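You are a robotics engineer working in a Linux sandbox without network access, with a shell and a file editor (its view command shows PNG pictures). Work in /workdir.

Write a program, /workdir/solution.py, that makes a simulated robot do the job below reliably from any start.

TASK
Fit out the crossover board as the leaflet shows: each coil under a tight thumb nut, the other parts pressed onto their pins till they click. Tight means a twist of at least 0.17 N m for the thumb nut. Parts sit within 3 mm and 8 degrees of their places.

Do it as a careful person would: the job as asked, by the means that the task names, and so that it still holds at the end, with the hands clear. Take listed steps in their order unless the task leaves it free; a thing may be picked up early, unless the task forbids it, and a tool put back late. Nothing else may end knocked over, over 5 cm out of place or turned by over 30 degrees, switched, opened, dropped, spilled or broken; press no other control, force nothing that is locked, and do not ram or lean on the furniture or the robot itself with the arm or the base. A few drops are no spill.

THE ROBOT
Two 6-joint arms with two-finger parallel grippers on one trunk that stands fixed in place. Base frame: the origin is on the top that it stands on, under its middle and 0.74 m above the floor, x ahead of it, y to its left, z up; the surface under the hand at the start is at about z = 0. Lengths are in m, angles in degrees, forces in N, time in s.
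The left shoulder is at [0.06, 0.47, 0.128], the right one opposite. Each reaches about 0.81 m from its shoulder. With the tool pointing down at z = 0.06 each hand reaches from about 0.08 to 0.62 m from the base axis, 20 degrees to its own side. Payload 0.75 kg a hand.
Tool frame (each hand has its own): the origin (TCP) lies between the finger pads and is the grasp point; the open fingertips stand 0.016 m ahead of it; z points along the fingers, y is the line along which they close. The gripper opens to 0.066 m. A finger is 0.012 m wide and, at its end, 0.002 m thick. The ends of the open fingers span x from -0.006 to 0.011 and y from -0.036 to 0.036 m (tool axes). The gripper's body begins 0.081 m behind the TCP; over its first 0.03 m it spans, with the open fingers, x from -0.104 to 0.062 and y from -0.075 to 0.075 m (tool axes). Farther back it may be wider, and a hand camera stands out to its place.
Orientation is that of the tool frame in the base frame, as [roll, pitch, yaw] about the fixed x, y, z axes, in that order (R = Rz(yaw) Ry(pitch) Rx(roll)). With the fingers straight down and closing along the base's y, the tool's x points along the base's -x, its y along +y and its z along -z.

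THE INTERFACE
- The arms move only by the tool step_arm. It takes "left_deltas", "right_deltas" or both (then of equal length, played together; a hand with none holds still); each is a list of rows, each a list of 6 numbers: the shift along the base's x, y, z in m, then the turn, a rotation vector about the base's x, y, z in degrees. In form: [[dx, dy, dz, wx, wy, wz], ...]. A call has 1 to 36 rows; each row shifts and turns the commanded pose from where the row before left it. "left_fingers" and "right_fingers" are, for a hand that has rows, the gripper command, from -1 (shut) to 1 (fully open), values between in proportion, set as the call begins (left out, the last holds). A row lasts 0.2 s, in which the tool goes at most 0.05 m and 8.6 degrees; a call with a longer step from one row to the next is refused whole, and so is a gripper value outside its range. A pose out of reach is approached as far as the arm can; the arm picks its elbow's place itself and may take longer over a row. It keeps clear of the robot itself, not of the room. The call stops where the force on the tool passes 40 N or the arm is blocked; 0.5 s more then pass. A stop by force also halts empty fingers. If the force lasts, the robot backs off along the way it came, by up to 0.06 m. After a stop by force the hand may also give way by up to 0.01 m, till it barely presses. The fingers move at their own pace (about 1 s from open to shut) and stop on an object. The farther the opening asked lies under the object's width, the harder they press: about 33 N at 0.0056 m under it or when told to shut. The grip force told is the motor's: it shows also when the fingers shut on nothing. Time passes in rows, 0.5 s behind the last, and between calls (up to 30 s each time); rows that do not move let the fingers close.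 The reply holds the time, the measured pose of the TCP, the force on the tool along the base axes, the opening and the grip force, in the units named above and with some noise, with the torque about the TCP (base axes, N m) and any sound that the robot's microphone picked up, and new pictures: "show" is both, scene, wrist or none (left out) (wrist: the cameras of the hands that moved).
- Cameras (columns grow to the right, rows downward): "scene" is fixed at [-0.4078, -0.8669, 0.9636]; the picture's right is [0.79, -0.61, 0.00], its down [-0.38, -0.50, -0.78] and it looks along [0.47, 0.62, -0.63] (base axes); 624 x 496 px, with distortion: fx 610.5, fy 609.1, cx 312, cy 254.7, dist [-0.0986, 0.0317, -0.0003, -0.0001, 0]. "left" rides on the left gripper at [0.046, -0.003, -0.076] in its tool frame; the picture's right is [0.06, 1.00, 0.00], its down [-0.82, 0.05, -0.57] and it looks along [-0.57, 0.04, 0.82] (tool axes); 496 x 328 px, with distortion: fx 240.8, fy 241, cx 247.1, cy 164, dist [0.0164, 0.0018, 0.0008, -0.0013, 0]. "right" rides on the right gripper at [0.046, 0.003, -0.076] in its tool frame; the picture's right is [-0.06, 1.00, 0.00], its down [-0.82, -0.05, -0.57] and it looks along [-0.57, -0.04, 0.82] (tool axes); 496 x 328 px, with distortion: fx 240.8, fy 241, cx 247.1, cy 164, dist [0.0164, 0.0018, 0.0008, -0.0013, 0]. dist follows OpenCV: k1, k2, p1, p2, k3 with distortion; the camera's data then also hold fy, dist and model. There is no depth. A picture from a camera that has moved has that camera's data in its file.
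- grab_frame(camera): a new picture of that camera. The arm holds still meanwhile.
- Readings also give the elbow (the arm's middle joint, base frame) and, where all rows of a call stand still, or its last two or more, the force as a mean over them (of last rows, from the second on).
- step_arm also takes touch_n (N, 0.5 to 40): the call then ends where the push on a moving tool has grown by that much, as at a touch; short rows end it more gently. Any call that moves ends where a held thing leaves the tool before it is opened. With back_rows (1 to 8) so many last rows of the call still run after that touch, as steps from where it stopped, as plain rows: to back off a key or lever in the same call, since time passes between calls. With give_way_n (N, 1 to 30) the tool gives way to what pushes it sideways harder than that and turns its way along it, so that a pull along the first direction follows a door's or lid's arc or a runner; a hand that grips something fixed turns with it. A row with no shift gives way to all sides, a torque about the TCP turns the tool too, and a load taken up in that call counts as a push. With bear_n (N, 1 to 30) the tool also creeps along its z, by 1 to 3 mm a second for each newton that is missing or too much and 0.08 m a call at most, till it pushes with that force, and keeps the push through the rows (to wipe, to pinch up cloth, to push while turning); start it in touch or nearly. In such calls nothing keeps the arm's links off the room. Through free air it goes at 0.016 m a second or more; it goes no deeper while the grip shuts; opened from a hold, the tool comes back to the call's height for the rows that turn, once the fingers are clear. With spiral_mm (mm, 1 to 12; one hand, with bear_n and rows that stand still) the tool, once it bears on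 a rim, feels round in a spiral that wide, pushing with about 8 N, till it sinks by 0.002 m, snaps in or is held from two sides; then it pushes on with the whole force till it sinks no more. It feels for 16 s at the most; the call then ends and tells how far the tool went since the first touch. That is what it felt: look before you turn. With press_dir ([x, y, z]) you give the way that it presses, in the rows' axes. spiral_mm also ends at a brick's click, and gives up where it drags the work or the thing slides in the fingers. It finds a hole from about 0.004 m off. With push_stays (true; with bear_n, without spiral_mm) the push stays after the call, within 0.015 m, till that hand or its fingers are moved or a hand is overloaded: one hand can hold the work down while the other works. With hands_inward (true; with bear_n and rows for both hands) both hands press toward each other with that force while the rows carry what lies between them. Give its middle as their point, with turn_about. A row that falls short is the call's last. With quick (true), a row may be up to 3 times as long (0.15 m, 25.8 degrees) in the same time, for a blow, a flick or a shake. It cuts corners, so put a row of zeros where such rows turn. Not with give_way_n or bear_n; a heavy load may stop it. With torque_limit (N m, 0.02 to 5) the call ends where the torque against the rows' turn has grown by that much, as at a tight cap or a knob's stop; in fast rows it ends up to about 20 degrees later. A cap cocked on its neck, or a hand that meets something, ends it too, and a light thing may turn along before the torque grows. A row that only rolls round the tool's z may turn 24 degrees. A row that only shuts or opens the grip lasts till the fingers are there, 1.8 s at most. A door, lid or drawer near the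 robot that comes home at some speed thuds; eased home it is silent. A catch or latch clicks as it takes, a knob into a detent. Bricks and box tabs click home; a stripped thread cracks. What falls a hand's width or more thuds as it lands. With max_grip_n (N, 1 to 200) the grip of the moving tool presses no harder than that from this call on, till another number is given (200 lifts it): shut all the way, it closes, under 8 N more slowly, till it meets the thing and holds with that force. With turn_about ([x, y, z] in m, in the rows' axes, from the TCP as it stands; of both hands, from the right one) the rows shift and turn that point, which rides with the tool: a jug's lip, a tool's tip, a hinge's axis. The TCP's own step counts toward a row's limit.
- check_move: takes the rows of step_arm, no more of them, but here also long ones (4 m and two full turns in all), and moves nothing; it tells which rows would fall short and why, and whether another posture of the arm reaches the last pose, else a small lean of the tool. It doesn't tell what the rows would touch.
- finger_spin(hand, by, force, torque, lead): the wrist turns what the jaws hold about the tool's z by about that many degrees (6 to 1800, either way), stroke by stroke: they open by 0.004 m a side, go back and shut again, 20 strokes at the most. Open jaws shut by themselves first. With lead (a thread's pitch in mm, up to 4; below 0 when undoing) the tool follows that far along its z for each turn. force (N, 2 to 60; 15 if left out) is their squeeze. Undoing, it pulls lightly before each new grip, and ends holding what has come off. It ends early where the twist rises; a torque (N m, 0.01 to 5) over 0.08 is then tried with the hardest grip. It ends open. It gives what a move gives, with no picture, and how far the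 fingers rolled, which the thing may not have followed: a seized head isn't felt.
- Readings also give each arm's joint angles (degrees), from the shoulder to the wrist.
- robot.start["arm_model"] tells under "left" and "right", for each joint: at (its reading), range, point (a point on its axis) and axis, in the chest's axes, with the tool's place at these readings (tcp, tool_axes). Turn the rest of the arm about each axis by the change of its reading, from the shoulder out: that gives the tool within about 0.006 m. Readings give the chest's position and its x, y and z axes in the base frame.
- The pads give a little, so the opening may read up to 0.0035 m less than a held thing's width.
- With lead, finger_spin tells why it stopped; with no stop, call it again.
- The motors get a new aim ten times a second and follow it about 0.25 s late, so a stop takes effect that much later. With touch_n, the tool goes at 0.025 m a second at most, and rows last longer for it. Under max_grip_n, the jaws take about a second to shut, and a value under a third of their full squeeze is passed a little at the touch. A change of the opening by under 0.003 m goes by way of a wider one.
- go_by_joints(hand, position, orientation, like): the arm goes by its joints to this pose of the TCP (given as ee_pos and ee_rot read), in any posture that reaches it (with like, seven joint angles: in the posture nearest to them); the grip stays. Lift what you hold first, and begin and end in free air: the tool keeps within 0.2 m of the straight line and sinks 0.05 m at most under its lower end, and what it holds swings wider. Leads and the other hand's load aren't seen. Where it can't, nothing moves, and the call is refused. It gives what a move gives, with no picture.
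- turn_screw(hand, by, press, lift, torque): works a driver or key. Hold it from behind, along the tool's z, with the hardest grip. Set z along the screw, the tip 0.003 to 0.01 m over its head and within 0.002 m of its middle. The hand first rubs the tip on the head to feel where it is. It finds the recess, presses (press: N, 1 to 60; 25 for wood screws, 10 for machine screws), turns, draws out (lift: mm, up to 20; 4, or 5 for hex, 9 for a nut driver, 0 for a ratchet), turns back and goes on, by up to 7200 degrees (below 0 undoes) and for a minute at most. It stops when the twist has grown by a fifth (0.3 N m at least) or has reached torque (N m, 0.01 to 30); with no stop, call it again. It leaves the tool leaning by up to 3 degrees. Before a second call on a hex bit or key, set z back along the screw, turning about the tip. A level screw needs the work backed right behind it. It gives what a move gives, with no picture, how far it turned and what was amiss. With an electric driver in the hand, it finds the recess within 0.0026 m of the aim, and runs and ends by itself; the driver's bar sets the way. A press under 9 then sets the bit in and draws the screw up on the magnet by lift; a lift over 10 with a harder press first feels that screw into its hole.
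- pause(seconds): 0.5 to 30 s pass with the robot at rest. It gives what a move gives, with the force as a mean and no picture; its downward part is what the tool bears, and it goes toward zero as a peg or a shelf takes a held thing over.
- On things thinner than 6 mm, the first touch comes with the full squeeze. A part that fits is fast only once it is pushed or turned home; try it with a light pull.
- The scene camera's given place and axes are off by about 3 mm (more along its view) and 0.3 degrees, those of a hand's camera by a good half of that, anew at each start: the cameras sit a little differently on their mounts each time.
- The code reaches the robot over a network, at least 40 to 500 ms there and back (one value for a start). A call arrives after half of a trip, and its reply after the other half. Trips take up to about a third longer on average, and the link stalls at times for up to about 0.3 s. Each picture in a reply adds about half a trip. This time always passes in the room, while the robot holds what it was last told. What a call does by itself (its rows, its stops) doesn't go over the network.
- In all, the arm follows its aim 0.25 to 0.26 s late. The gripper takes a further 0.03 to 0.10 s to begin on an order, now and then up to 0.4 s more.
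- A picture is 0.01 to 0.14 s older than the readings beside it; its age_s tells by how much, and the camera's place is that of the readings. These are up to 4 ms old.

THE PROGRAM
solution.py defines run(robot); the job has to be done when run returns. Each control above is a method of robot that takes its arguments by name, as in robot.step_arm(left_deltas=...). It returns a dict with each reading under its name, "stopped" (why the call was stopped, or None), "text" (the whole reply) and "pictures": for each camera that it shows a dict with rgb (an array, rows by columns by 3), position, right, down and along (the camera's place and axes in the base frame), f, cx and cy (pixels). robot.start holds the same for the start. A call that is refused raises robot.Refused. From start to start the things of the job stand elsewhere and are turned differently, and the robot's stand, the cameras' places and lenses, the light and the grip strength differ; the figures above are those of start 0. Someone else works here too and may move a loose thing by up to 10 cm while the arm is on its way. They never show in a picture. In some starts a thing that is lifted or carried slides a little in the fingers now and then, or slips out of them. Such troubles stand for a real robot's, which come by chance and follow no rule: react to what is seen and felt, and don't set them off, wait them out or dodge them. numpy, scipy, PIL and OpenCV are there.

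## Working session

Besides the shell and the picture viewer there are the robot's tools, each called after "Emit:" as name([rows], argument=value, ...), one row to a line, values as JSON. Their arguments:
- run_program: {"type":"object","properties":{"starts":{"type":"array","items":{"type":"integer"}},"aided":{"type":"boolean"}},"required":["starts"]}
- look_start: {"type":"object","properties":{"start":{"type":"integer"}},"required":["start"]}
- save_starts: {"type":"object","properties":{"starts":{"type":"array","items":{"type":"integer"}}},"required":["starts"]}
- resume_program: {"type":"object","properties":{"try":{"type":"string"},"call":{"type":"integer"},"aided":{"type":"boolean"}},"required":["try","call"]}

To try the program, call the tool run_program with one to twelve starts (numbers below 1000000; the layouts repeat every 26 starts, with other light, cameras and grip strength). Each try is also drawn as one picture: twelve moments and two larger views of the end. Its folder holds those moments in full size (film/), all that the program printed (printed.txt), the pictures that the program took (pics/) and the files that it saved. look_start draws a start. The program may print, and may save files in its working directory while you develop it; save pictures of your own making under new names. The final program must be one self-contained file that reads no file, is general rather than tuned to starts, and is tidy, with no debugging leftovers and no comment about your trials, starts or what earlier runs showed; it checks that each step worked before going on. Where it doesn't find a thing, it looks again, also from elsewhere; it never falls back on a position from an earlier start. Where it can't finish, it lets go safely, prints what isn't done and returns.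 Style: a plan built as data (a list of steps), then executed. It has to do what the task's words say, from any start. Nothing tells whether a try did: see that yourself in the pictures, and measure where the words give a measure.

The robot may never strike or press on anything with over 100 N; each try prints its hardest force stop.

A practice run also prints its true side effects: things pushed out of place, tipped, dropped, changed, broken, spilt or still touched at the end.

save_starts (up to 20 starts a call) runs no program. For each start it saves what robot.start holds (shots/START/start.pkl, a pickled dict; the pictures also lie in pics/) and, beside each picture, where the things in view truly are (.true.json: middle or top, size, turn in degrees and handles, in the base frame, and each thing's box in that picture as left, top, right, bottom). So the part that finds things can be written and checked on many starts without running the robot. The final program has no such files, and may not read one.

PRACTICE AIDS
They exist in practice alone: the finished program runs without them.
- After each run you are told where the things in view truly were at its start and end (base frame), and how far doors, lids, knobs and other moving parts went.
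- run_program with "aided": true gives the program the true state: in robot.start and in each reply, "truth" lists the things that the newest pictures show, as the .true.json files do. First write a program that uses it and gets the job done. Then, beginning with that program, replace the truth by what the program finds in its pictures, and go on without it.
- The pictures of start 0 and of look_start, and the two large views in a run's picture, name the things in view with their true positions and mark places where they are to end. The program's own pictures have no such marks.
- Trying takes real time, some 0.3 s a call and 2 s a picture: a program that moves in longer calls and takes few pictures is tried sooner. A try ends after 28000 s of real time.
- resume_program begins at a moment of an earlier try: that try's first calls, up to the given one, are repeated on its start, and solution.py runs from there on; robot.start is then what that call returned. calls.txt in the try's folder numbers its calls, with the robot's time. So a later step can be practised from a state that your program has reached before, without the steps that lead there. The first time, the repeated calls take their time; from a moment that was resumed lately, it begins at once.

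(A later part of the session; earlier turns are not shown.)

```bash
cd /workdir; cat dev/sh.sh; grep -n "> tighten\|> slide_on\|> press_on" runs/023_start24/out.txt; dev/sh.sh 023 24 "> slide_on slide on the thumb nut at L3" 150 220
```

```text
#!/bin/bash
# sh.sh RUN START from-pattern [n]
sed -n "/$3/,\$p" /workdir/runs/$1_start$2/out.txt | sed 's/  */ /g; s/ tilt \[[-0. ]*\]//g' | grep -v -E '> (fetch|choose|inspect|hover|lower|slide_on|screw_on|press_on)|< (fetch|inspect|hover)' | cut -c1-${5:-165} | head -${4:-60}
97: 156.5   > slide_on slide on the large coil at L1
136: 225.3   > slide_on slide on the medium coil at L2
176: 262.7   > slide_on slide on the small coil at L3
219: 310.1   > slide_on slide on the thumb nut at L1
258: 347.7   > tighten tighten the thumb nut at L1
332: 533.2   > slide_on slide on the thumb nut at L2
372: 570.7   > tighten tighten the thumb nut at L2
442: 735.6   > slide_on slide on the thumb nut at L3
506: 806.8   > tighten tighten the thumb nut at L3
536: 847.6   > press_on press on the cement resistor at R1
582: 896.9   > press_on press on the cement resistor at R2
661:1003.6   > press_on press on the black capacitor at C2
715:1063.5   > press_on press on the blue capacitor at C1
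780:1142.5   > press_on press on the red capacitor at C4
820:1182.3   > press_on press on the yellow capacitor at C3
859:1221.3   > press_on press on the tweeter fuse at F1
903:1263.4   > press_on press on the terminal strip at IN
987:1383.1   > press_on press on the terminal strip at OUT
 735.6 move left cost 13.8 lean -0 w25 relay [256.6 -1. 22. ] yaw -60.9 cpu 2.0
 743.8 265. l 20 o66 [244.5 491.6 72.3] t [0.5 0.1] h12.1 F -4.1 -0.7 -1.0 Tz -0.02 w66.0 0.0 
 743.8 266. look 46
 743.8 find_at 0.99 [243.4 493.1 0.1] yaw 11.7 moved [-0.1 0.1 0. ]
 743.8 > grip G(left w25 c1.3) thumb nut@[243.4 493.1 0.1] yaw 11.7
 746.9 267. l 8 o36 [245.2 492.4 39.8] t [ 0.2 -0. ] h12.2 F 0.8 1.1 -2.8 Tz 0.07 w36.1 0.2 
 748.8 268. l 5 [244.3 493. 37.8] t [ 0.2 -0.2] h11.5 F -3.3 -0.9 0.5 Tz -0.05 w36.1 0.0 
 748.8 settle [-1.9 0.7 -2.9 0. 0.2 -0.5] -> [-0.9 0.1 -0.9 0.2 0.2 0.1] 1
 751.2 269. l 8 [243.8 493.2 21.6] t [0.2 0. ] h11.7 F -0.9 0.6 3.0 Tz 0.05 w36.1 0.1 
 751.2 settle [-0.4 -0.1 -1.5 -0. 0.2 -0.1] -> [-0.4 -0.1 -1.5 -0. 0.2 -0.1] 0
 752.5 270. l 1 o0 [243.8 493.1 21.5] t [ 0.3 -0.1] h11.6 F 0.1 -0.3 -0.3 Tz -0.03 w23.8 28.2 
 754.9 271. l 8 [243.7 493.9 53.8] t [ 0.6 -0.1] h11.7 F -2.9 0.3 1.8 Tz 0.0 w23.8 27.7 
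 754.9 > set_down left [256.6 -1. 22. ] yaw -60.9
 760.4 272. l 22 [255.6 -0.7 65.6] t [-0.1 0. ] h-61.2 F -2.8 7.0 -3.3 Tz -0.04 w23.8 28.4 
 760.4 273. look 47
 760.4 print 193 [-0.5 0.5 -0.1 -0. -0. -0. ]
 763.3 274. l 7 [258.4 -4.2 51. ] t [-0.1 -0.2] h-60.7 F 1.7 -4.7 -0.8 Tz -0.02 w23.8 28.4 
 765.3 275. l 6 [257.8 -3. 44.1] t [-0. -0.4] h-60.7 F 1.5 -2.7 -0.1 Tz 0.01 w23.8 28.3 
 765.3 > release left
 767.2 276. l 5 o35 [257.5 -3.1 44.3] t [-0.1 -0.5] h-60.6 F 2.3 -4.7 -0.3 Tz 0.0 w34.8 0.1 
 770.1 277. l 10 [257.5 -3. 117.9] t [-0. -0.6] h-60.7 F 0.7 2.0 -2.0 Tz -0.03 w34.8 0.0 
 770.1 move right cost 1.2 lean 0 w25 last cpu 0.7
 775.1 278. l 17 [284.2 399.2 156.5] t [0.1 0.2] h-0.1 F 3.2 -1.1 -2.1 Tz 0.01 w34.8 0.1 
 780.0 279. r 17 o66 [257. -3.6 91. ] t [-0.1 -0.2] h74.4 F -2.5 -4.8 -2.4 Tz 0.0 w66.1 0.0 
 780.0 280. look 48
 780.0 find_at 1.00 [257.1 -2. 22. ] yaw -62.9 moved [-0.4 0.8 -0. ]
 780.0 > grip G(right w25 c1.2) thumb nut@[257.1 -2. 22. ] yaw -62.9
 783.1 281. r 8 o36 [257.8 -2.1 58.5] t [0.1 0. ] h72.1 F 3.5 11.1 -0.2 Tz -0.01 w36.2 0.1 
 783.1 settle [-0.7 0.2 0.3 -0. 0.1 0. ] -> [-0.7 0.2 0.3 -0. 0.1 0. ] 0
 785.6 282. r 8 [256.6 -1.7 40.9] t [-0.4 0.1] h72.0 F 3.1 8.1 0.2 Tz -0.02 w36.2 0.0 
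 785.6 settle [ 0.5 -0.2 1.1 -0.1 -0.4 0.1] -> [ 0.5 -0.2 1.1 -0.1 -0.4 0.1] 0
 786.9 283. r 1 o0 [256.8 -1.5 40.5] t [-0.2 0.1] h72.0 F 4.2 12.6 0.6 Tz 0.0 w23.6 28.1 
 789.3 284. r 8 [256.4 -1.6 71.9] t [-0.2 0.5] h72.0 F -1.1 -3.7 -1.3 Tz -0.02 w23.6 27.7 
 792.9 285. r 13 [359.9 -34.9 87.6] t [-0.3 -0. ] h43.8 F -2.2 -3.1 -2.7 Tz -0.02 w23.6 28.4 
 792.9 286. look 49
 792.9 print 135 [-0.4 -0.4 -0.3 0.2 -0.1 -0. ]
 792.9 > feel_in right [360.8 -34.3 64.7] yaw -135.9 tilt [-0.2 0.1] ((0, 0, 0), (0, 0, 0), (0.0015, 0.0000, 0), (-0.0013, 0.0007, 0), (0.0009, -0.0012, 0), (-0.0003, 0.0015, 0))
 795.7 287. r 7 [360.6 -33.6 73.3] t [-0.2 0.1] h44.0 F 6.2 10.7 0.6 Tz -0.05 w23.6 27.8 
 795.7 settle [ 0.2 -0.6 1.4 -0.1 -0. 0.1] -> [ 0.2 -0.6 1.4 -0.1 -0. 0.1] 0
 797.8 288. r 6 [361.1 -34.6 64.4] t [-0.4 0.2] h44.3 F 1.5 1.0 -0.5 Tz -0.02 w23.6 27.9 
 797.8 < feel_in True
 799.7 289. r 5 [361.1 -34.5 63.1] t [-0.2 0.2] h44.4 F -5.5 -9.5 -6.6 Tz 0.05 w23.5 28.0 
 799.7 > leave_on right [360.1 -34.5 44. ] yaw -90.9 L3
 799.7 > release right
 801.5 290. r 5 o34 [361. -34.1 63.8] t [-0.3 0.2] h44.4 F -1.0 -0.2 -1.1 Tz -0.02 w34.6 0.0 
 804.2 291. r 9 [361.4 -34.5 116.8] t [-0.3 0.2] h44.6 F 5.0 7.0 -0.2 Tz 0.0 w34.6 0.2 
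 806.8 292. r 7 o66 [359.8 -34.9 113.2] t [-0. 0.1] h43.9 F 4.7 5.7 0.9 Tz 0.0 w65.5 0.1 
 806.8 293. look 50
 806.8 find_at 1.00 [360.5 -34.3 44.1] yaw -97.3 moved [0.3 0.2 0.1]
 806.8 < attempt True
 806.8 > attempt tighten the thumb nut at L3
 806.8 > tighten tighten the thumb nut at L3
 814.6 294. r 30 o36 [360.8 -34.7 82.7] t [-0.1 -0.3] h-149.6 F -1.5 -1.8 -2.4 Tz 0.04 w35.4 0.1 
 814.6 settle [-0.7 0.2 0.3 0.3 -0.1 0. ] -> [-0.7 0.2 0.3 0.3 -0.1 0. ] 0
 817.2 295. r 9 [360.2 -35.5 56.5] t [-0.2 -0.1] h-149.6 F 6.3 10.2 0.5 Tz -0.03 w35.4 0.0 
 817.2 settle [-0.1 1. 1.5 0.1 -0.2 0. ] -> [-0.1 1. 1.5 0.1 -0.2 0. ] 0
 818.5 296. r 1 o0 [358.9 -35.4 56.8] t [-0.1 -0.4] h-149.4 F 0.6 2.0 -0.2 Tz 0.02 w22.5 27.9 
 820.4 297. r 5 [359. -35.8 56. ] t [-0.1 -0.3] h-149.4 F -3.1 -1.2 0.1 Tz -0.03 w22.1 27.5 
 823.4 298. r 35 {'torque_limit': 0.12} [359.2 -33.1 55.8] t [0.3 0.1] h149.4 F 5.9 11.1 4.5 Tz -0.21 w22.1 28.2 row 8 (right hand): the torque grew by the amount asked; the commanded pose 
 823.4 > pull_tight right
 825.3 299. r 5 [359.3 -33.1 55.9] t [0.2 0. ] h150.1 F -2.7 -3.5 -9.7 Tz 0.0 w22.0 27.8 
 826.6 300. r 2 [359.3 -33. 55.9] t [0.1 0.1] h146.7 F 6.2 10.7 -4.8 Tz 0.07 w22.0 28.3 
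 827.9 301. r 2 [359.4 -32.8 55.9] t [0.3 0. ] h141.7 F 4.3 7.5 -7.6 Tz 0.15 w22.0 28.0 
 829.1 302. r 2 [359.6 -32.7 56. ] t [0.4 0. ] h136.7 F 4.3 7.0 -9.6 Tz 0.19 w22.0 27.8 
 830.4 303. r 2 [359.7 -32.6 55.9] t [ 0.6 -0. ] h131.9 F 3.9 4.4 -12.0 Tz 0.16 w22.1 28.3 
 831.6 304. r 2 [359.8 -32.5 56. ] t [ 0.6 -0. ] h126.8 F 1.9 1.3 -14.3 Tz 0.19 w22.1 27.5 
 832.8 305. r 2 [360. -32.4 56. ] t [ 0.7 -0. ] h122.0 F -0.7 -0.7 -13.3 Tz 0.19 w22.1 28.1 
 834.3 306. r 2 [360.1 -32.4 55.9] t [0.8 0. ] h117.2 F -1.2 -3.1 -14.3 Tz 0.28 w22.1 28.0 
 835.6 307. r 2 [360.4 -32.1 55.8] t [ 0.9 -0.1] h112.2 F 6.7 8.8 -12.4 Tz 0.25 w22.1 28.2 
 836.9 308. r 2 [360.6 -32. 55.9] t [ 1. -0.1] h107.2 F -2.1 -6.8 -18.2 Tz 0.3 w22.1 28.1 
 838.1 309. r 2 [360.8 -31.9 55.9] t [ 0.9 -0.2] h102.2 F -0.9 -3.5 -17.5 Tz 0.33 w22.1 27.4 
 839.4 310. r 2 [360.9 -31.9 55.9] t [ 1. -0.3] h97.2 F -1.8 -6.8 -19.0 Tz 0.35 w22.1 28.0 
 840.6 311. r 2 [361. -32. 55.9] t [ 0.9 -0.4] h92.1 F -3.1 -8.6 -20.4 Tz 0.35 w22.1 28.3 
 841.8 312. r 2 [361.2 -32. 55.9] t [ 0.9 -0.4] h87.3 F -3.0 -6.8 -19.0 Tz 0.34 w22.1 28.3 
 843.0 313. r 2 [361.4 -32.1 55.8] t [ 1. -0.5] h82.5 F -2.7 -8.3 -17.7 Tz 0.39 w22.1 28.0 
 843.0 < pull_tight True
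 843.0 > release right
 844.9 314. r 5 o33 [360.6 -32.2 55.8] t [ 1.2 -1.4] h82.3 F -7.0 -11.2 -15.6 Tz -0.06 w24.4 0.1 
 847.6 315. r 9 [363.4 -29.7 128. ] t [ 2.3 -0.8] h83.4 F 5.7 10.3 1.9 Tz -0.03 w33.2 0.0 
 847.6 < attempt True
 847.6 > attempt press on the cement resistor at R1
 847.6 move right cost 0.5 lean -0 w13 last cpu 0.2
 852.8 316. r 16 o66 [ 229.2 -233. 101.4] t [0.7 0. ] h99.9 F -0.1 -1.4 0.6 Tz -0.03 w65.8 0.0 
 852.8 317. look 51
 852.8 find_at 0.94 [ 229.9 -235.2 0.3] yaw 101.8 moved [ 1.1 -0.1 0. ]
 860.2 318. r 26 o66 [ 230.9 -232.3 97.1] t [ 0.2 -0.3] h29.6 F 1.8 1.9 0.5 Tz -0.03 w65.8 0.1 
 860.2 319. look 52
 860.2 find_at 0.94 [ 229.8 -235. 0.1] yaw 102.1 moved [ 1. 0.1 -0.1]
 860.2 find_at 0.96 [ 229.4 -234.8 0.3] yaw 103.6 moved [0.6 0.3 0. ]
 860.2 > grip G(right w13 c0.3) cement resistor@[ 229.8 -235. 0.1] yaw 102.1
 865.7 320. r 18 [ 229.7 -232.5 73.8] t [ 0.2 -0. ] h102.2 F -1.1 0.2 -1.9 Tz 0.04 w65.8 0.0 
 867.7 321. r 6 o24 [ 228.5 -233.4 58.8] t [-0. -0.1] h102.0 F -0.7 0.1 -1.6 Tz 0.04 w23.6 0.1 
 867.7 settle [ 1. 0.3 -1. 0.1 -0. 0.1] -> [ 1. 0.3 -1. 0.1 -0. 0.1] 0
 870.7 322. r 11 [ 230.1 -233.5 25.1] t [ 0.1 -0.1] h102.0 F -1.0 -2.4 -2.1 Tz 0.05 w23.6 0.0 
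 870.7 settle [-0.7 0.4 0. 0.1 0.1 0.1] -> [-0.7 0.4 0. 0.1 0.1 0.1] 0
 872.0 323. r 1 o0 [ 229.7 -232.9 25.2] t [-0. 0.2] h102.6 F -1.6 -2.2 0.8 Tz 0.09 w12.1 27.7 
 874.5 324. r 8 [ 231.3 -231.8 55.5] t [0.3 0.2] h102.9 F 2.4 2.0 -0.8 Tz -0.04 w12.1 28.5 
 878.8 325. r 16 [358.4 -79.3 71.4] t [-0.1 0. ] h89.6 F 2.2 4.7 -0.3 Tz 0.0 w12.1 28.1 
 878.8 326. look 53
 878.8 print 184 [ 0.3 0.2 -0.3 0.1 0.2 0.1]
 878.8 > feel_in right [359.5 -80.8 47.3] yaw -90.5 tilt [0.2 0.1] ((0, 0, 0), (0, 0, 0), (0.0015, 0.0000, 0), (-0.0013, 0.0007, 0), (0.0009, -0.0012, 0), (-0.0003, 0.0015, 0))
 881.7 327. r 7 [359.2 -81.7 57. ] t [ 0.2 -0.1] h89.6 F 1.7 0.7 -0.5 Tz -0.05 w12.1 28.6 
 881.7 settle [ 0.4 0.8 0.4 0.2 0. -0. ] -> [ 0.4 0.8 0.4 0.2 0. -0. ] 0
 884.0 328. r 7 [360.2 -80.9 48.4] t [0.2 0.3] h89.5 F -3.7 -6.6 -0.3 Tz 0.02 w12.1 28.1 ['heard: snap']
 884.0 < feel_in True
 884.0 > leave_on right [359.4 -82.5 22. ] yaw 89.1 R1
 884.0 > release right
 885.8 329. r 5 o23 [360.4 -80.7 48.8] t [0.3 0.3] h89.5 F -3.8 -6.1 -2.2 Tz 0.0 w23.1 0.1 
 888.9 330. r 10 [360.7 -80.1 116.8] t [0.1 0.7] h89.7 F -2.4 -3.5 -3.5 Tz 0.01 w23.1 0.1 
 891.3 331. r 7 o66 [359.9 -80.4 115.7] t [-0. 0.1] h89.9 F 3.4 6.0 -0.1 Tz -0.01 w65.4 0.2 
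 891.3 332. look 54
 891.3 find_at 0.93 [359.6 -82.5 22.1] yaw 88.5 moved [ 0.2 -0. 0.1]
 896.9 333. r 17 o66 [359.8 -81.1 115.6] t [ 0.3 -0.1] h19.5 F -0.9 -2.6 -1.6 Tz 0.03 w65.4 0.2 
 896.9 334. look 55
 896.9 find_at 0.94 [359.4 -81.9 22. ] yaw 94.6 moved [0. 0.6 0. ]
 896.9 find_at 0.97 [359.3 -81.8 22. ] yaw 95.7 moved [-0.1 0.7 0. ]
 896.9 < attempt True
 896.9 > attempt press on the cement resistor at R2
 896.9 move right cost 10.3 lean -0 w13 last cpu 2.3
 896.9 move right cost 10.8 lean -0 w13 last cpu 2.5
 896.9 move right cost 10.9 lean -0 w13 last cpu 2.6
 912.1 335. r 26 o66 [ 88.6 -322.6 92.7] t [ 1.1 -15. ] h93.7 F -0.2 -0.2 -0.5 Tz -0.08 w65.4 0.0 
 912.1 336. look 56
 912.1 find_at 0.82 [ 89.5 -327.9 0.2] yaw -175.6 moved [ 0.2 -0.5 0.1]
 918.6 337. r 22 o66 [ 88.4 -322.3 93.3] t [-13.4 -6. ] h23.7 F -0.2 -2.0 -1.2 Tz 0.03 w65.4 0.1 
 918.6 338. look 57
 918.6 find_at 0.85 [ 89.2 -327.2 0.1] yaw -176.9 moved [-0.1 0.2 -0.1]
 918.6 find_at 0.87 [ 88.7 -326.7 0.2] yaw -175.3 moved [-0.6 0.7 0. ]
 918.6 > grip G(right w22 c6.0) cement resistor@[ 89.2 -327.2 0.1] yaw -176.9
 925.1 339. r 23 [ 88.6 -322. 72.2] t [ 0.9 -14.8] h93.4 F 0.7 -0.9 -1.3 Tz 0.0 w65.4 0.1 
 927.2 340. r 6 o33 [ 88.9 -322.1 57.5] t [ 0.8 -14.9] h93.1 F 0.6 -3.7 -1.1 Tz 0.0 w33.4 0.1 
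 927.2 settle [ 0. -0. -0.3 0. -0. 0. ] -> [ 0. -0. -0.3 0. -0. 0. ] 0
 930.2 341. r 11 [ 89.3 -322.4 24.9] t [ 0.7 -14.7] h92.9 F -0.1 -2.7 1.5 Tz -0.05 w33.4 0.1 
 930.2 settle [-0.4 0.3 -0.6 -0.1 -0.1 0.2] -> [-0.4 0.3 -0.6 -0.1 -0.1 0.2] 0
 931.7 342. r 1 o0 [ 89.3 -322.2 24.9] t [ 0.7 -14.7] h92.9 F 0.2 -5.0 -1.0 Tz 0.03 w21.1 28.4 
 934.2 343. r 8 [ 88.8 -320.8 55.3] t [ 0.6 -14.5] h92.8 F -0.7 -0.6 -0.1 Tz -0.06 w21.1 28.3 
 934.2 > set_down right [256.6 -1. 22. ] yaw -120.9
 939.3 344. r 20 [253.1 -0.6 72.2] t [12.6 -7.7] h148.6 F -1.9 -11.2 -2.7 Tz 0.09 w21.1 28.2 
 939.3 345. look 58
 939.3 print 211 [-0.9 0.4 0.5 0. 0.1 -0. ]
 942.1 346. r 7 [253.2 0.3 52.9] t [12.4 -7.9] h149.0 F 1.9 9.3 0.4 Tz -0.06 w21.1 27.9 
 944.3 347. r 6 [253.7 2.3 50.5] t [13.3 -7.3] h149.5 F 1.7 9.2 8.4 Tz -0.11 w21.1 27.5 
 944.3 > release right
 946.1 348. r 5 o32 [253.9 2.6 49.5] t [13.2 -7. ] h149.5 F 0.8 1.5 -1.6 Tz 0.09 w31.9 0.0 
 949.0 349. r 10 [253.1 2.1 113.7] t [13.1 -7.2] h149.8 F 4.1 15.3 1.3 Tz -0.07 w31.9 0.0 
 949.0 move right cost 0.3 lean 0 w13 last cpu 0.2
 957.1 350. r 30 o66 [260.5 0.4 118. ] t [ 0.1 -0.5] h59.1 F -2.1 -7.3 -3.2 Tz -0.03 w66.1 0.2 
 957.1 351. look 59
 957.1 find_at 0.96 [257.3 0.1 22. ] yaw -119.3 moved [-0.9 0.2 0. ]
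 964.6 352. r 26 o66 [257.5 2.8 118. ] t [-0.1 0.1] h129.1 F -3.5 -8.2 -2.7 Tz 0.01 w66.1 0.2 
```

```bash
cd /workdir; dev/sh.sh 023 24 "> tighten tighten the thumb nut at L1" 76 150; cat > dev/t_tight.py <<'E'
import sys,re,glob
for d in sorted(sum([glob.glob(f'/workdir/runs/{r}_start*') for r in sys.argv[1:]],[])):
    try: L=open(d+'/out.txt').read().split('\n')
    except: continue
    on=False
    for l in L:
        if '> tighten' in l: on=True; name=l.split()[-1]; grips=[]; tw=[]; n=0; prev=None
        elif on and ('< attempt' in l or '! tighten' in l): on=False; print(d.split('/')[-1],name,' '.join(grips),'| tw',' '.join(tw[-7:]), '' if '< attempt' in l else l.strip())
        elif on:
            m=re.search(r'\d+\. ([lr]) (\d+) (\{.*\})? *(o\d+)? *\[ *(\S+) +(\S+) +(\S+) *\] t .* Tz (\S+) w(\S+)',l)
            if not m: continue
            if m[4]=='o0': grips.append(f'{float(m[7]):.1f}/{m[9]}'); 
            if m[3] and 'torque' in m[3]: grips[-1]+=f'>{m[9]}'; tw=[]
            elif m[2] in '123' and not m[4]: tw.append(m[8])
E
python3 dev/t_tight.py 023 021
```

```text
 347.7 > tighten tighten the thumb nut at L1
 355.4 134. l 29 o36 [363. 104.1 95.2] t [-0.2 0.3] h104.8 F -0.4 0.9 -1.4 Tz 0.01 w35.7 0.0 
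 357.4 135. l 5 [362. 104.8 95.6] t [ 0. -0.] h104.9 F -1.9 3.3 -3.8 Tz -0.01 w35.7 0.1 
 357.4 settle [-0.8 1.3 -0.2 -0.3 -0.2 -0.2] -> [ 0.2 0.6 -0.6 0. 0. -0.2] 1
 360.2 136. l 10 [361.9 106.5 70. ] t [0. 0.2] h104.7 F -3.0 3.8 -3.2 Tz -0.04 w35.7 0.0 
 360.2 settle [ 0.3 -1. 0. -0.2 0. -0. ] -> [ 0.3 -1. 0. -0.2 0. -0. ] 0
 361.4 137. l 1 o0 [362.2 106.4 70.1] t [-0. 0.1] h104.7 F 1.9 -1.9 -0.3 Tz -0.01 w23.2 28.0 
 363.4 138. l 5 [362.2 106.3 70.1] t [-0. -0.] h104.7 F -2.4 2.3 0.0 Tz 0.02 w23.2 27.9 
 371.3 139. l 35 {'torque_limit': 0.12} [361.6 106. 69.1] t [ 0. -0.] h156.9 F -0.3 0.8 -0.1 Tz 0.04 w23.2 28.2 
 373.2 140. l 5 o36 [361.4 106.5 71.2] t [-0.3 0.2] h156.8 F -1.8 1.4 -1.6 Tz -0.03 w36.4 0.0 
 377.4 141. l 16 [363. 106.5 70.5] t [0. 0.] h106.4 F 4.2 -4.0 -0.1 Tz 0.02 w36.4 0.0 
 379.2 142. l 5 [362.1 106.1 69.6] t [-0. 0.1] h104.5 F 2.2 -4.1 -0.4 Tz -0.02 w36.4 0.1 
 379.2 settle [-0.8 -1. -0.5 -0. 0. -1.7] -> [ 0.1 -0.6 0.4 -0.1 -0. 0.2] 1
 380.6 143. l 1 o0 [362. 106. 69.7] t [-0. 0.1] h104.6 F 2.7 -2.9 0.4 Tz 0.0 w23.4 27.4 
 382.5 144. l 5 [362. 106. 69.7] t [-0. 0.1] h104.5 F -3.5 3.7 0.2 Tz 0.01 w23.4 27.9 
 392.7 145. l 35 {'torque_limit': 0.12} [361.9 105.9 68.9] t [-0. 0.1] h157.0 F 5.4 -5.6 1.4 Tz 0.06 w23.4 27.9 
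 394.5 146. l 5 o36 [362.1 105.4 69.7] t [-0. 0.1] h156.9 F 5.4 -6.4 0.8 Tz 0.03 w36.4 0.1 
 398.6 147. l 16 [361.3 105.8 70.3] t [-0.2 0.2] h106.2 F 2.8 -3.6 -0.8 Tz 0.04 w36.4 0.2 
 400.5 148. l 5 [361.6 105.5 70.6] t [-0. 0.1] h104.8 F 0.0 -0.2 -1.6 Tz 0.03 w36.4 0.1 
 400.5 settle [ 0.9 -0.3 -0.3 -0.2 -0.2 -1.5] -> [ 0.6 -0. -0.6 -0.1 -0. -0.1] 1
 402.1 149. l 1 o0 [362.3 105.4 70.5] t [-0.1 0.1] h104.9 F 2.3 -2.9 -0.3 Tz 0.05 w24.1 28.4 
 404.0 150. l 5 [362.3 105.4 70.5] t [-0.1 0.1] h104.9 F 0.9 -0.1 1.1 Tz 0.02 w24.1 28.2 
 414.2 151. l 35 {'torque_limit': 0.12} [362.6 105.9 69.9] t [-0. 0.3] h156.7 F 0.8 -0.9 -0.7 Tz -0.01 w24.0 28.2 
 416.0 152. l 5 o36 [362.3 105.8 70.4] t [0.2 0. ] h156.6 F 1.1 -0.2 -1.4 Tz 0.01 w35.8 0.1 
 420.1 153. l 16 [363.2 104.8 72.9] t [ 0.1 -0.3] h106.2 F 3.9 -3.6 0.3 Tz 0.03 w35.8 0.0 
 421.9 154. l 5 [362.7 105.2 69. ] t [ 0.1 -0. ] h104.5 F 5.9 -7.3 -0.6 Tz -0.01 w35.8 0.1 
 421.9 settle [-1. 0.7 -2.9 0.3 0.1 -1.5] -> [-0.5 0.2 1. 0. 0.1 0.2] 1
 423.5 155. l 1 o0 [362.2 104.9 69.1] t [-0. -0.] h104.5 F 4.6 -5.6 0.1 Tz 0.02 w23.9 28.3 
 425.4 156. l 5 [362.2 104.9 69.1] t [-0. -0.] h104.5 F 0.4 -0.6 2.4 Tz 0.02 w23.9 27.9 
 437.3 157. l 35 {'torque_limit': 0.12} [362.7 105.4 68.3] t [0.2 0.1] h156.9 F 2.8 -2.1 1.0 Tz 0.05 w23.9 27.6 
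 439.2 158. l 5 o36 [362.5 103.8 72.2] t [ 0.4 -0.2] h156.9 F 4.6 -5.5 1.1 Tz 0.01 w35.8 0.0 
 443.2 159. l 16 [361.6 105. 71.9] t [0. 0.] h106.0 F 3.1 -2.6 -0.3 Tz 0.08 w35.8 0.1 
 445.1 160. l 5 [361.3 106.1 70.2] t [-0. 0.1] h104.5 F 5.8 -6.8 -0.1 Tz 0.03 w35.8 0.1 
 445.1 settle [ 0.6 0.5 -1.9 -0. 0. -1.3] -> [ 0.9 -0.6 -0.2 -0.1 -0. 0.2] 1
 446.5 161. l 1 o0 [362.1 106.3 70. ] t [ 0.1 -0. ] h104.5 F 5.5 -5.7 0.2 Tz 0.0 w23.6 27.9 
 448.4 162. l 5 [362.1 106.3 70. ] t [ 0.1 -0. ] h104.6 F 3.8 -3.7 3.5 Tz 0.01 w23.6 27.3 
 458.4 163. l 35 {'torque_limit': 0.12} [361.9 106. 69.4] t [0. 0.2] h156.8 F 2.4 -2.7 0.4 Tz 0.04 w23.4 27.6 
 460.2 164. l 5 o36 [363.2 103.9 72.1] t [ 0.3 -0.2] h156.6 F 1.6 -3.3 -1.6 Tz 0.01 w36.7 0.0 
 464.3 165. l 16 [362.9 104.1 72.2] t [ 0.2 -0.2] h106.0 F 2.5 -3.5 -0.9 Tz 0.01 w36.7 0.1 
 466.1 166. l 5 [362.3 105.1 71.3] t [0. 0.1] h104.9 F -3.3 2.9 -3.2 Tz 0.02 w36.7 0.1 
 466.1 settle [-0.7 1.4 -2.2 0.2 0.2 -1.3] -> [-0.1 0.4 -1.3 -0.1 0. -0.2] 1
 467.6 167. l 1 o0 [362.3 105. 71.4] t [0. 0.1] h104.8 F 1.7 -3.1 -0.3 Tz 0.02 w23.3 28.0 
 469.5 168. l 5 [362.3 105. 71.4] t [0. 0.1] h104.8 F -3.3 4.3 0.5 Tz 0.02 w23.3 27.9 
 481.3 169. l 35 {'torque_limit': 0.12} [362.8 105.5 70.5] t [0.1 0.3] h156.6 F -0.6 0.9 0.5 Tz -0.01 w23.2 28.0 
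 483.1 170. l 5 o36 [362.3 105.7 70.7] t [ 0.2 -0.1] h156.5 F 1.5 0.0 -0.8 Tz -0.02 w36.0 0.0 
 487.2 171. l 16 [362. 104.6 73.5] t [ 0.2 -0.1] h105.7 F -5.4 5.5 -0.6 Tz -0.05 w36.0 0.1 
 489.2 172. l 5 [361.7 105.4 68.7] t [-0.2 0.1] h104.6 F -2.1 2.9 -2.3 Tz -0.03 w36.0 0.0 
 489.2 settle [ 0.2 0.9 -3.5 0.1 0.2 -1. ] -> [ 0.5 0.1 1.3 -0.1 -0.2 0.1] 1
 490.6 173. l 1 o0 [362.1 105.6 68.9] t [-0.2 0.1] h104.6 F -3.8 3.5 1.4 Tz 0.0 w23.6 28.1 
 492.4 174. l 5 [362.1 105.6 68.9] t [-0.2 0.1] h104.6 F -0.7 2.2 1.0 Tz -0.01 w23.6 28.4 
 504.3 175. l 35 {'torque_limit': 0.12} [362.5 105.7 68.5] t [-0. 0.3] h156.5 F 2.6 -3.5 0.6 Tz 0.04 w23.6 27.8 
 506.1 176. l 5 o36 [362.6 105.6 68.8] t [0. 0.4] h156.6 F -0.9 2.2 -3.8 Tz -0.04 w35.6 0.0 
 510.2 177. l 16 [363.5 105. 70.2] t [0.1 0.1] h106.1 F 6.4 -8.1 0.2 Tz 0.07 w35.6 0.0 
 512.0 178. l 5 [362.4 105.6 71.7] t [ 0.2 -0.2] h104.8 F -1.8 1.7 -1.8 Tz 0.03 w35.6 0.0 
 512.0 settle [-1.3 0.5 -0.2 -0.1 0.1 -1.4] -> [-0.2 -0.2 -1.7 0.2 0.2 -0.1] 1
 513.3 179. l 1 o0 [362. 105.9 72. ] t [ 0.1 -0. ] h104.8 F -4.4 6.0 -0.2 Tz -0.01 w23.8 27.9 
 515.2 180. l 5 [362. 105.9 72. ] t [0. 0.1] h104.9 F -4.3 6.2 -0.2 Tz 0.01 w23.8 28.2 
 517.0 181. l 35 {'torque_limit': 0.12} [362. 105.9 72. ] t [-0. 0.1] h85.0 F -3.7 4.8 -0.2 Tz -0.15 w23.8 27.6 row 3 (left hand): the torque grew by 
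 517.0 > pull_tight left
 518.9 182. l 5 [362. 105.9 72. ] t [-0. 0.1] h85.4 F 5.1 -5.4 -4.4 Tz -0.07 w23.8 28.0 
 520.1 183. l 2 [362.1 105.9 72. ] t [-0.1 -0.1] h82.2 F -1.5 1.2 -8.3 Tz 0.2 w23.8 28.0 
 521.3 184. l 2 [362.1 106. 72. ] t [-0.3 -0.1] h77.8 F -1.5 1.2 -7.3 Tz 0.25 w23.8 27.8 
 522.5 185. l 2 [362.4 106.5 72.2] t [-0.3 -0.1] h72.2 F -1.0 0.6 -8.8 Tz 0.14 w23.8 28.1 
 523.9 186. l 2 [362.5 106.3 72.3] t [-0.4 -0.2] h67.1 F 3.7 -5.3 -3.6 Tz 0.15 w23.8 27.9 
 525.1 187. l 2 [362.6 106.4 72.6] t [-0.4 -0.3] h62.0 F 0.0 0.1 -6.8 Tz 0.09 w23.4 28.1 
 526.3 188. l 2 [362.6 106.1 72.8] t [-0.5 -0.3] h57.8 F -3.4 1.9 -8.6 Tz 0.25 w23.3 28.4 
 527.6 189. l 2 [362.6 106. 73. ] t [-0.5 -0.3] h53.3 F -6.0 7.4 -10.3 Tz 0.33 w23.3 27.8 
 528.9 190. l 2 [362.5 105.8 73.2] t [-0.7 -0.5] h48.7 F -8.0 6.7 -10.9 Tz 0.41 w23.4 28.0 
 528.9 < pull_tight True
 528.9 > release left
 530.8 191. l 5 o34 [364.3 103.6 77.6] t [-0.9 -1.2] h49.6 F 1.3 -2.0 -2.9 Tz 0.01 w34.4 0.0 
 533.2 192. l 8 [365. 102.6 125.2] t [-0.6 -1.8] h49.4 F 8.6 -10.0 1.6 Tz -0.06 w34.4 0.2 
 533.2 < attempt True
 533.2 > attempt slide on the thumb nut at L2
 533.2 move left cost 1.1 lean -0 w25 last cpu 1.1
 540.3 193. l 21 o66 [453.5 223.4 73.7] t [-0.5 -0.1] h-26.6 F 0.3 0.7 0.1 Tz -0.01 w65.9 0.0 
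021_start1 L1 69.8/23.6>23.3 69.8/23.6>23.6 69.7/23.5>23.5 70.1/23.3>23.2 70.0/23.9>23.9 70.6/23.9>23.9 70.3/23.3>23.3 69.2/23.5>23.2 | tw 0.32 0.33 0.35 0.39 
021_start1 L2 62.9/23.5>23.1 63.9/23.7>23.7 64.5/23.5>23.5 64.3/23.2>23.2 64.3/23.6>23.6 64.6/23.7>23.7 64.4/23.4>23.4 65.4/23.7>23.3 | tw 0.21 0.23 0.28 0.34 0.41 
021_start1 L3 56.0/22.0>22.0 62.5/23.1>23.1 61.4/23.5>23.5 57.8/23.7>23.8 59.7/23.2>23.2 58.4/23.6>23.5 59.4/24.0>24.0 58.5/23.8>23.3 | tw 0.32 0.33 0.09 0.38 0.25 0.33 0.48 
021_start15 L1 69.9/23.2>23.3 70.3/23.7>23.7 69.3/23.6>23.7 69.8/23.4>23.3 69.6/24.1>24.1 69.2/24.0>24.0 71.5/23.4>23.4 70.5/23.9>23.3 | tw 0.1 0.29 0.14 0.18 0.15 0.37 0.4 
021_start15 L2 63.3/22.9>22.9 65.1/23.8>23.7 63.3/24.0>24.0 65.5/23.4>23.4 62.8/23.8>23.4 63.8/23.9>23.9 64.3/23.8>23.8 64.4/23.3>23.4 | tw 0.13 0.14 0.2 0.08 0.13 0.31 0.47 
021_start15 L3 56.3/23.3>23.2 56.6/23.9>23.9 58.4/24.0>24.0 60.2/23.3>23.3 57.8/23.4>23.5 57.3/23.8>23.8 56.7/23.6>23.8 58.5/23.4>23.3 | tw 0.32 0.27 0.22 0.19 0.2 0.28 0.42 
021_start16 L1 68.9/23.6>23.6 68.8/23.2>23.2 69.5/23.3>23.3 69.8/24.0>24.0 70.6/23.5>23.2 69.2/23.6>23.2 69.1/24.1>24.1 70.4/23.6>23.2 | tw 0.32 0.35 0.4 
021_start16 L2 63.7/23.0>23.0 65.6/23.9>23.7 61.7/23.8>23.8 69.9/23.6>23.6 65.6/23.6>23.6 65.8/23.9>23.9 64.7/23.2>23.2 64.9/23.8>23.5 | tw 0.12 0.07 0.24 0.24 0.29 0.36 
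021_start16 L3 57.4/23.5>23.1 57.9/23.4>23.4 58.9/23.7>23.7 57.6/23.2>23.2 56.5/23.6>23.4 58.7/23.5>23.5 59.6/23.6>23.6 59.1/23.3>23.3 | tw 0.16 0.28 0.35 0.36 
021_start19 L1 69.7/23.3>23.2 70.2/23.5>23.5 70.5/23.8>23.8 70.2/23.3>23.3 69.9/23.7>23.7 70.7/23.8>23.8 70.3/23.1>23.1 69.9/23.6>23.5 | tw 0.32 0.32 0.27 0.28 0.21 0.35 0.36 
021_start19 L2 65.1/23.2>22.9 63.3/23.7>23.7 63.9/23.9>23.8 64.6/22.9>22.9 65.2/23.7>23.7 64.8/23.7>23.7 64.6/23.2>23.2 64.6/23.6>23.4 | tw 0.2 0.25 0.28 0.29 0.33 0.33 0.42 
021_start19 L3 58.6/23.3>23.3 57.3/23.5>23.3 59.4/23.5>23.5 58.4/23.5>23.3 58.8/23.3>23.0 57.8/23.7>23.7 57.9/24.1>24.1 58.3/23.4>23.4 | tw 0.28 0.3 0.38 
021_start21 L1 70.1/23.8>23.4 70.6/23.9>23.9 69.4/23.4>23.4 69.5/23.7>23.7 69.4/23.6>23.6 70.4/23.3>23.4 69.6/23.5>23.5 70.1/23.7>23.2 | tw 0.22 0.3 0.37 
021_start21 L2 63.2/23.5>23.5 63.4/23.2>23.2 63.5/23.1>23.1 65.0/23.7>23.7 63.6/23.8>23.8 64.0/23.5>23.5 63.9/23.9>23.7 63.4/24.1>23.4 | tw 0.19 0.17 0.2 0.24 0.31 0.28 0.36 
021_start23 L3 58.6/23.3>23.4 58.0/23.8>23.8 58.7/23.7>23.6 58.4/23.9>23.9 58.1/23.5>23.3 58.8/24.1>24.1 58.5/23.6>23.5 58.2/23.2>23.2 | tw 0.14 0.24 0.32 0.3 0.23 0.17 0.12 
021_start27 L2 64.3/23.0>23.0 64.5/23.8>23.8 64.4/23.6>23.3 64.1/23.1>23.4 64.5/23.6>23.6 64.4/23.8>23.7 63.9/23.2>23.2 62.4/23.8>23.1 | tw 0.27 0.28 0.31 0.38 
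021_start27 L3 57.0/23.4>23.2 56.8/23.6>23.6 56.9/23.7>23.7 57.6/23.1>23.1 55.9/23.4>23.5 57.6/23.8>23.4 59.6/23.7>23.7 58.9/23.6>23.6 | tw 0.23 0.28 0.3 0.38 
021_start3 L1 68.8/23.9>23.9 70.0/23.6>23.6 71.0/23.3>23.3 68.9/23.4>23.3 69.9/24.1>23.6 70.2/23.6>23.6 70.8/23.4>23.4 70.7/23.5>23.5 | tw 0.25 0.34 0.12 0.2 0.2 0.44 0.51 
021_start3 L2 63.7/23.6>23.5 64.7/23.8>23.8 64.3/23.6>23.2 63.6/23.6>23.2 63.1/23.5>23.2 64.6/23.9>23.9 65.0/24.0>24.0 65.7/23.4>23.3 | tw 0.23 0.13 0.31 0.14 0.18 0.41 0.49 
021_start3 L3 57.9/23.5>23.5 58.4/23.4>23.7 58.4/23.3>23.3 57.7/23.9>23.9 57.0/23.5>23.5 58.3/23.1>23.1 58.0/23.7>23.6 57.7/23.6>23.6 | tw 0.33 0.14 0.12 0.07 0.18 0.3 0.38 
021_start4 L1 70.5/23.3>23.3 70.1/23.5>23.2 69.3/23.5>23.5 70.5/23.7>23.7 70.3/23.4>23.4 70.4/23.8>23.9 71.1/24.0>24.0 70.6/23.2>23.2 | tw 0.3 0.3 0.38 
021_start4 L2 63.2/23.5>23.3 63.4/23.1>23.0 64.9/23.8>23.8 63.9/23.8>23.8 64.7/23.3>23.3 64.7/23.9>23.6 65.2/23.8>23.8 63.0/23.6>23.6 | tw 0.23 0.18 0.07 0.0 0.14 0.26 0.36 
021_start4 L3 58.0/23.1>23.1 57.8/23.2>23.1 56.8/23.3>23.2 58.0/23.6>23.3 57.3/23.1>23.0 58.6/23.4>23.1 58.5/23.1>23.4 57.9/23.2>23.3 | tw 0.26 0.34 0.25 0.27 0.3 0.26 0.37 
021_start7 L1 70.9/23.8>23.9 70.6/23.2>23.2 70.0/23.9>23.8 70.5/23.8>23.8 70.0/23.5>23.5 70.3/24.0>23.9 70.2/24.3>24.3 70.0/23.5>23.6 | tw 0.25 0.28 0.23 0.16 0.03 0.04 0.16 
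021_start7 L2 64.4/23.4>23.4 65.0/24.0>24.0 65.1/23.4>23.0 62.2/23.6>23.5 62.9/24.1>24.1 63.9/23.7>23.6 63.6/23.6>23.2 65.0/23.9>23.3 | tw 0.15 0.24 0.3 0.28 0.24 0.37 0.49 
021_start7 L3 56.4/23.5>23.4 57.4/23.6>23.5 59.9/24.0>24.0 58.7/23.2>23.2 58.4/23.8>23.6 59.3/24.0>24.0 59.9/23.8>23.8 59.2/23.3>23.2 | tw 0.09 0.0 0.0 0.0 0.04 0.0 0.03 
023_start10 L1 69.7/23.4>23.4 69.2/23.3>23.3 70.1/23.5>23.5 71.0/23.7>23.7 70.0/24.0>24.0 70.0/23.7>23.7 70.9/23.3>23.2 70.0/23.5>23.2 | tw 0.21 0.32 0.39 
023_start10 L2 64.8/23.3>23.2 64.4/23.5>23.5 64.8/23.9>23.9 62.7/23.7>23.8 64.1/23.4>23.6 63.9/23.3>23.3 66.1/23.6>23.4 61.8/23.9>23.9 | tw 0.19 0.1 0.15 0.19 0.23 0.31 0.37 
023_start10 L3 57.3/23.7>23.7 57.7/23.4>23.4 57.1/23.4>23.4 58.3/23.3>23.3 59.7/23.7>23.7 58.9/23.2>22.9 58.2/23.6>23.5 57.9/23.9>23.9 | tw 0.18 0.09 0.18 0.29 0.39 
023_start11 L1 69.6/23.8>23.8 69.9/23.3>23.4 69.8/23.7>23.4 70.7/23.6>23.6 69.4/23.9>23.8 69.5/23.3>23.3 70.1/23.5>23.4 69.3/23.6>23.6 | tw 0.28 0.27 0.32 0.37 
023_start11 L2 63.8/23.1>23.0 63.2/23.4>23.4 64.4/23.6>23.6 64.2/23.9>23.6 65.0/23.3>23.2 65.0/23.5>23.5 63.8/23.7>23.7 65.5/23.1>23.1 | tw 0.25 0.32 0.3 0.28 0.38 
023_start11 L3 58.2/23.2>23.2 58.8/23.1>23.1 58.6/23.8>23.6 56.9/23.9>23.9 57.5/23.1>23.1 57.6/23.6>23.5 59.3/23.9>23.9 58.7/23.3>23.0 | tw 0.15 0.43 0.18 0.16 0.19 0.49 0.63 
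023_start12 L1 69.8/23.7>23.7 70.2/24.0>24.0 70.1/23.7>23.7 70.8/23.2>23.2 70.1/23.5>23.2 70.5/23.3>23.5 69.9/24.0>23.9 70.2/23.8>23.2 | tw 0.25 0.14 0.23 0.22 0.23 0.52 0.53 
023_start12 L2 64.9/23.4>23.4 64.2/24.0>24.0 64.6/23.7>23.7 64.4/23.5>23.3 63.8/23.4>23.4 63.7/23.4>23.4 64.4/23.5>23.4 64.3/23.8>23.0 | tw 0.17 0.18 0.32 0.38 
023_start12 L3 56.8/23.5>23.4 58.2/23.3>23.3 58.9/23.5>23.4 56.1/23.5>23.5 58.7/23.4>23.4 58.4/23.6>23.2 58.0/23.7>23.7 57.2/23.8>23.0 | tw 0.23 0.24 0.24 0.21 0.26 0.35 0.46 
023_start13 L1 70.3/23.4>23.3 68.7/23.3>23.5 70.1/23.4>23.2 70.6/23.5>23.4 69.9/23.6>23.5 70.7/23.8>23.8 70.5/23.6>23.6 70.5/23.5>23.5 | tw 0.25 0.31 0.34 0.37 
023_start13 L2 63.0/23.1>23.1 64.1/23.6>23.4 63.0/23.6>23.6 65.0/23.6>23.4 63.8/23.7>23.2 64.2/23.8>23.7 64.6/23.5>23.5 63.4/23.4>23.2 | tw 0.26 0.31 0.39 
023_start13 L3 59.4/23.0>22.9 58.0/23.5>23.2 58.0/23.4>23.4 55.8/23.3>23.2 59.5/23.2>23.2 58.1/23.4>23.2 56.7/23.4>23.4 58.6/23.3>23.1 | tw 0.19 0.19 0.26 0.23 0.29 0.37 
023_start14 L1 71.8/24.0>24.0 70.3/23.6>23.6 71.1/23.9>23.8 70.4/23.9>23.9 69.2/23.4>23.4 70.6/24.0>24.0 71.0/24.2>24.2 69.3/23.3>23.3 | tw 0.24 0.13 0.16 0.19 0.08 0.41 0.46 
023_start14 L2 65.9/23.5>23.5 65.2/23.7>24.1 63.4/23.5>23.5 65.0/23.7>23.7 64.5/24.1>24.1 64.4/23.2>23.2 64.5/24.0>24.0 63.7/24.1>24.0 69.1/23.6>23.3 | tw 0.24 -0.03 0.05 -0.02 0.01 0.03 0.06 
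023_start14 L3 58.6/23.5>23.5 59.1/23.7>23.6 56.4/23.6>23.6 58.3/23.4>23.7 58.7/23.9>23.9 56.5/23.3>23.3 59.9/23.9>23.9 60.3/24.1>24.3 | tw 0.17 0.19 0.21 0.26 0.11 0.13 0.26 
023_start17 L1 70.3/23.6>23.6 69.6/23.6>23.6 70.4/24.1>24.1 70.8/23.4>23.4 70.4/23.5>23.5 69.0/23.7>23.7 70.3/24.2>24.2 70.6/24.0>23.3 | tw 0.18 0.09 0.05 0.11 0.24 0.26 0.37 
023_start17 L2 63.8/23.1>23.1 65.9/23.4>23.3 64.5/23.8>23.8 64.7/24.2>24.2 63.5/24.1>24.1 64.7/23.9>23.9 63.3/23.5>23.5 63.8/23.4>23.8 | tw 0.12 0.21 0.29 0.36 
023_start17 L3 55.7/23.7>23.7 59.5/23.6>23.6 59.4/23.8>23.5 57.6/24.1>24.1 57.3/23.8>23.8 56.5/23.3>23.5 58.5/23.4>23.4 56.8/23.6>23.2 | tw 0.18 0.1 0.4 0.16 0.19 0.46 0.29 
023_start18 L1 71.0/23.8>23.8 71.2/23.5>23.5 69.1/23.7>23.5 69.7/23.8>23.8 69.5/23.3>22.8 70.5/24.0>24.0 71.1/23.4>23.3 70.2/23.8>23.3 | tw 0.33 0.28 0.38 
023_start18 L2 62.9/23.6>23.6 64.7/23.3>23.3 63.5/22.9>22.9 63.8/23.6>23.6 64.2/24.1>24.1 65.4/23.5>23.5 62.9/23.3>23.3 66.4/23.5>23.5 | tw 0.24 0.33 0.35 0.41 
023_start18 L3 58.0/23.4>23.4 59.0/23.5>23.9 57.1/23.3>23.3 57.6/23.3>23.3 58.1/23.5>23.5 58.6/23.8>23.6 57.1/24.0>24.0 58.3/23.5>23.8 | tw 0.24 0.32 0.39 
023_start19 L1 70.2/23.5>23.5 70.6/23.6>23.6 69.3/23.2>23.1 70.2/23.7>23.7 71.8/23.7>23.7 69.5/23.4>23.3 69.6/23.8>23.2 70.0/23.9>23.1 | tw 0.31 0.16 0.31 0.18 0.21 0.4 0.44 
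023_start19 L2 64.5/23.2>23.1 64.8/23.5>23.6 64.6/23.8>23.8 63.8/23.3>23.2 64.2/23.6>23.4 64.5/23.9>23.9 65.4/23.1>23.1 64.6/23.2>23.3 | tw 0.2 0.23 0.3 0.39 
023_start19 L3 56.0/21.7>21.8 62.3/23.2>23.2 60.3/23.6>23.6 59.2/23.8>23.8 58.3/23.5>23.4 58.9/23.5>23.5 58.9/23.9>23.9 58.6/23.2>23.2 | tw 0.31 0.32 0.39 
023_start24 L1 70.1/23.2>23.2 69.7/23.4>23.4 70.5/24.1>24.0 69.1/23.9>23.9 70.0/23.6>23.4 71.4/23.3>23.2 68.9/23.6>23.6 72.0/23.8>23.8 | tw 0.25 0.14 0.15 0.09 0.25 0.33 0.41 
023_start24 L2 65.6/23.9>23.9 65.3/23.8>23.8 66.1/23.2>23.2 62.7/23.6>23.6 63.2/23.9>23.6 63.2/23.7>23.7 63.4/23.2>23.2 64.9/23.4>23.1 | tw 0.22 0.29 0.26 0.37 
023_start24 L3 56.8/22.5>22.1 | tw 0.25 0.3 0.33 0.35 0.35 0.34 0.39 
023_start25 L1 69.5/23.9>23.9 69.2/23.2>23.2 69.9/23.5>24.0 70.3/23.2>23.4 70.6/23.2>23.4 69.0/24.2>24.2 72.1/23.3>23.3 72.3/23.1>23.1 | tw 0.01 0.05 0.28 -0.09 0.01 0.22 0.05 
023_start25 L2 64.4/23.5>23.3 63.3/23.2>23.2 63.5/23.4>23.3 64.2/23.8>23.8 64.8/23.6>23.6 63.6/23.4>23.4 64.4/23.7>23.7 63.7/23.3>23.2 | tw 0.28 0.32 0.19 0.32 0.22 0.26 0.37 
023_start25 L3 58.1/23.6>23.6 57.4/23.4>23.3 57.5/23.6>23.6 59.0/23.8>23.8 58.7/23.3>23.2 57.5/23.8>23.8 56.9/23.4>23.1 58.8/23.7>23.2 | tw 0.3 0.32 0.31 0.13 0.22 0.27 0.4 
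023_start8 L1 70.0/23.3>23.3 70.3/23.8>23.8 68.8/23.1>23.1 69.4/23.1>23.0 72.1/23.9>23.8 68.9/23.6>23.6 70.4/23.6>23.5 71.4/23.2>23.2 | tw 0.26 0.3 0.36 
023_start8 L2 66.0/23.5>23.7 64.4/23.4>23.3 64.9/23.7>23.7 64.9/23.6>23.6 64.4/23.4>23.4 63.4/23.0>23.0 65.4/23.4>23.4 64.4/23.8>23.1 | tw 0.3 0.3 0.3 0.22 0.23 0.31 0.45 
023_start8 L3 57.3/23.4>23.4 61.9/23.3>23.3 56.7/23.8>23.8 57.9/23.7>23.7 57.1/23.2>23.2 55.6/23.3>23.2 57.3/23.5>23.1 56.7/24.0>23.2 | tw 0.32 0.19 0.14 0.12 0.08 0.25 0.41 
023_start9 L1 71.6/23.8>23.8 71.0/23.3>23.3 70.5/23.4>23.3 70.2/23.7>23.7 70.1/23.6>23.6 70.3/23.4>23.4 69.0/23.8>23.0 69.6/24.0>23.3 | tw 0.17 0.21 0.27 0.3 0.17 0.35 0.38 
023_start9 L2 63.5/23.1>23.1 63.6/23.2>23.1 62.2/23.9>23.9 61.9/23.6>23.6 63.3/23.1>23.1 64.1/23.7>23.6 64.1/23.7>23.7 64.0/23.3>23.0 | tw 0.33 0.17 0.42 0.23 0.28 0.28 0.56 
023_start9 L3 57.4/23.5>23.2 57.2/23.5>23.4 56.4/23.6>23.6 58.8/23.3>23.3 59.6/23.7>23.7 59.2/23.9>23.3 57.9/23.5>23.2 62.9/23.9>23.5 | tw 0.17 0.26 0.28 0.35 0.39 
```

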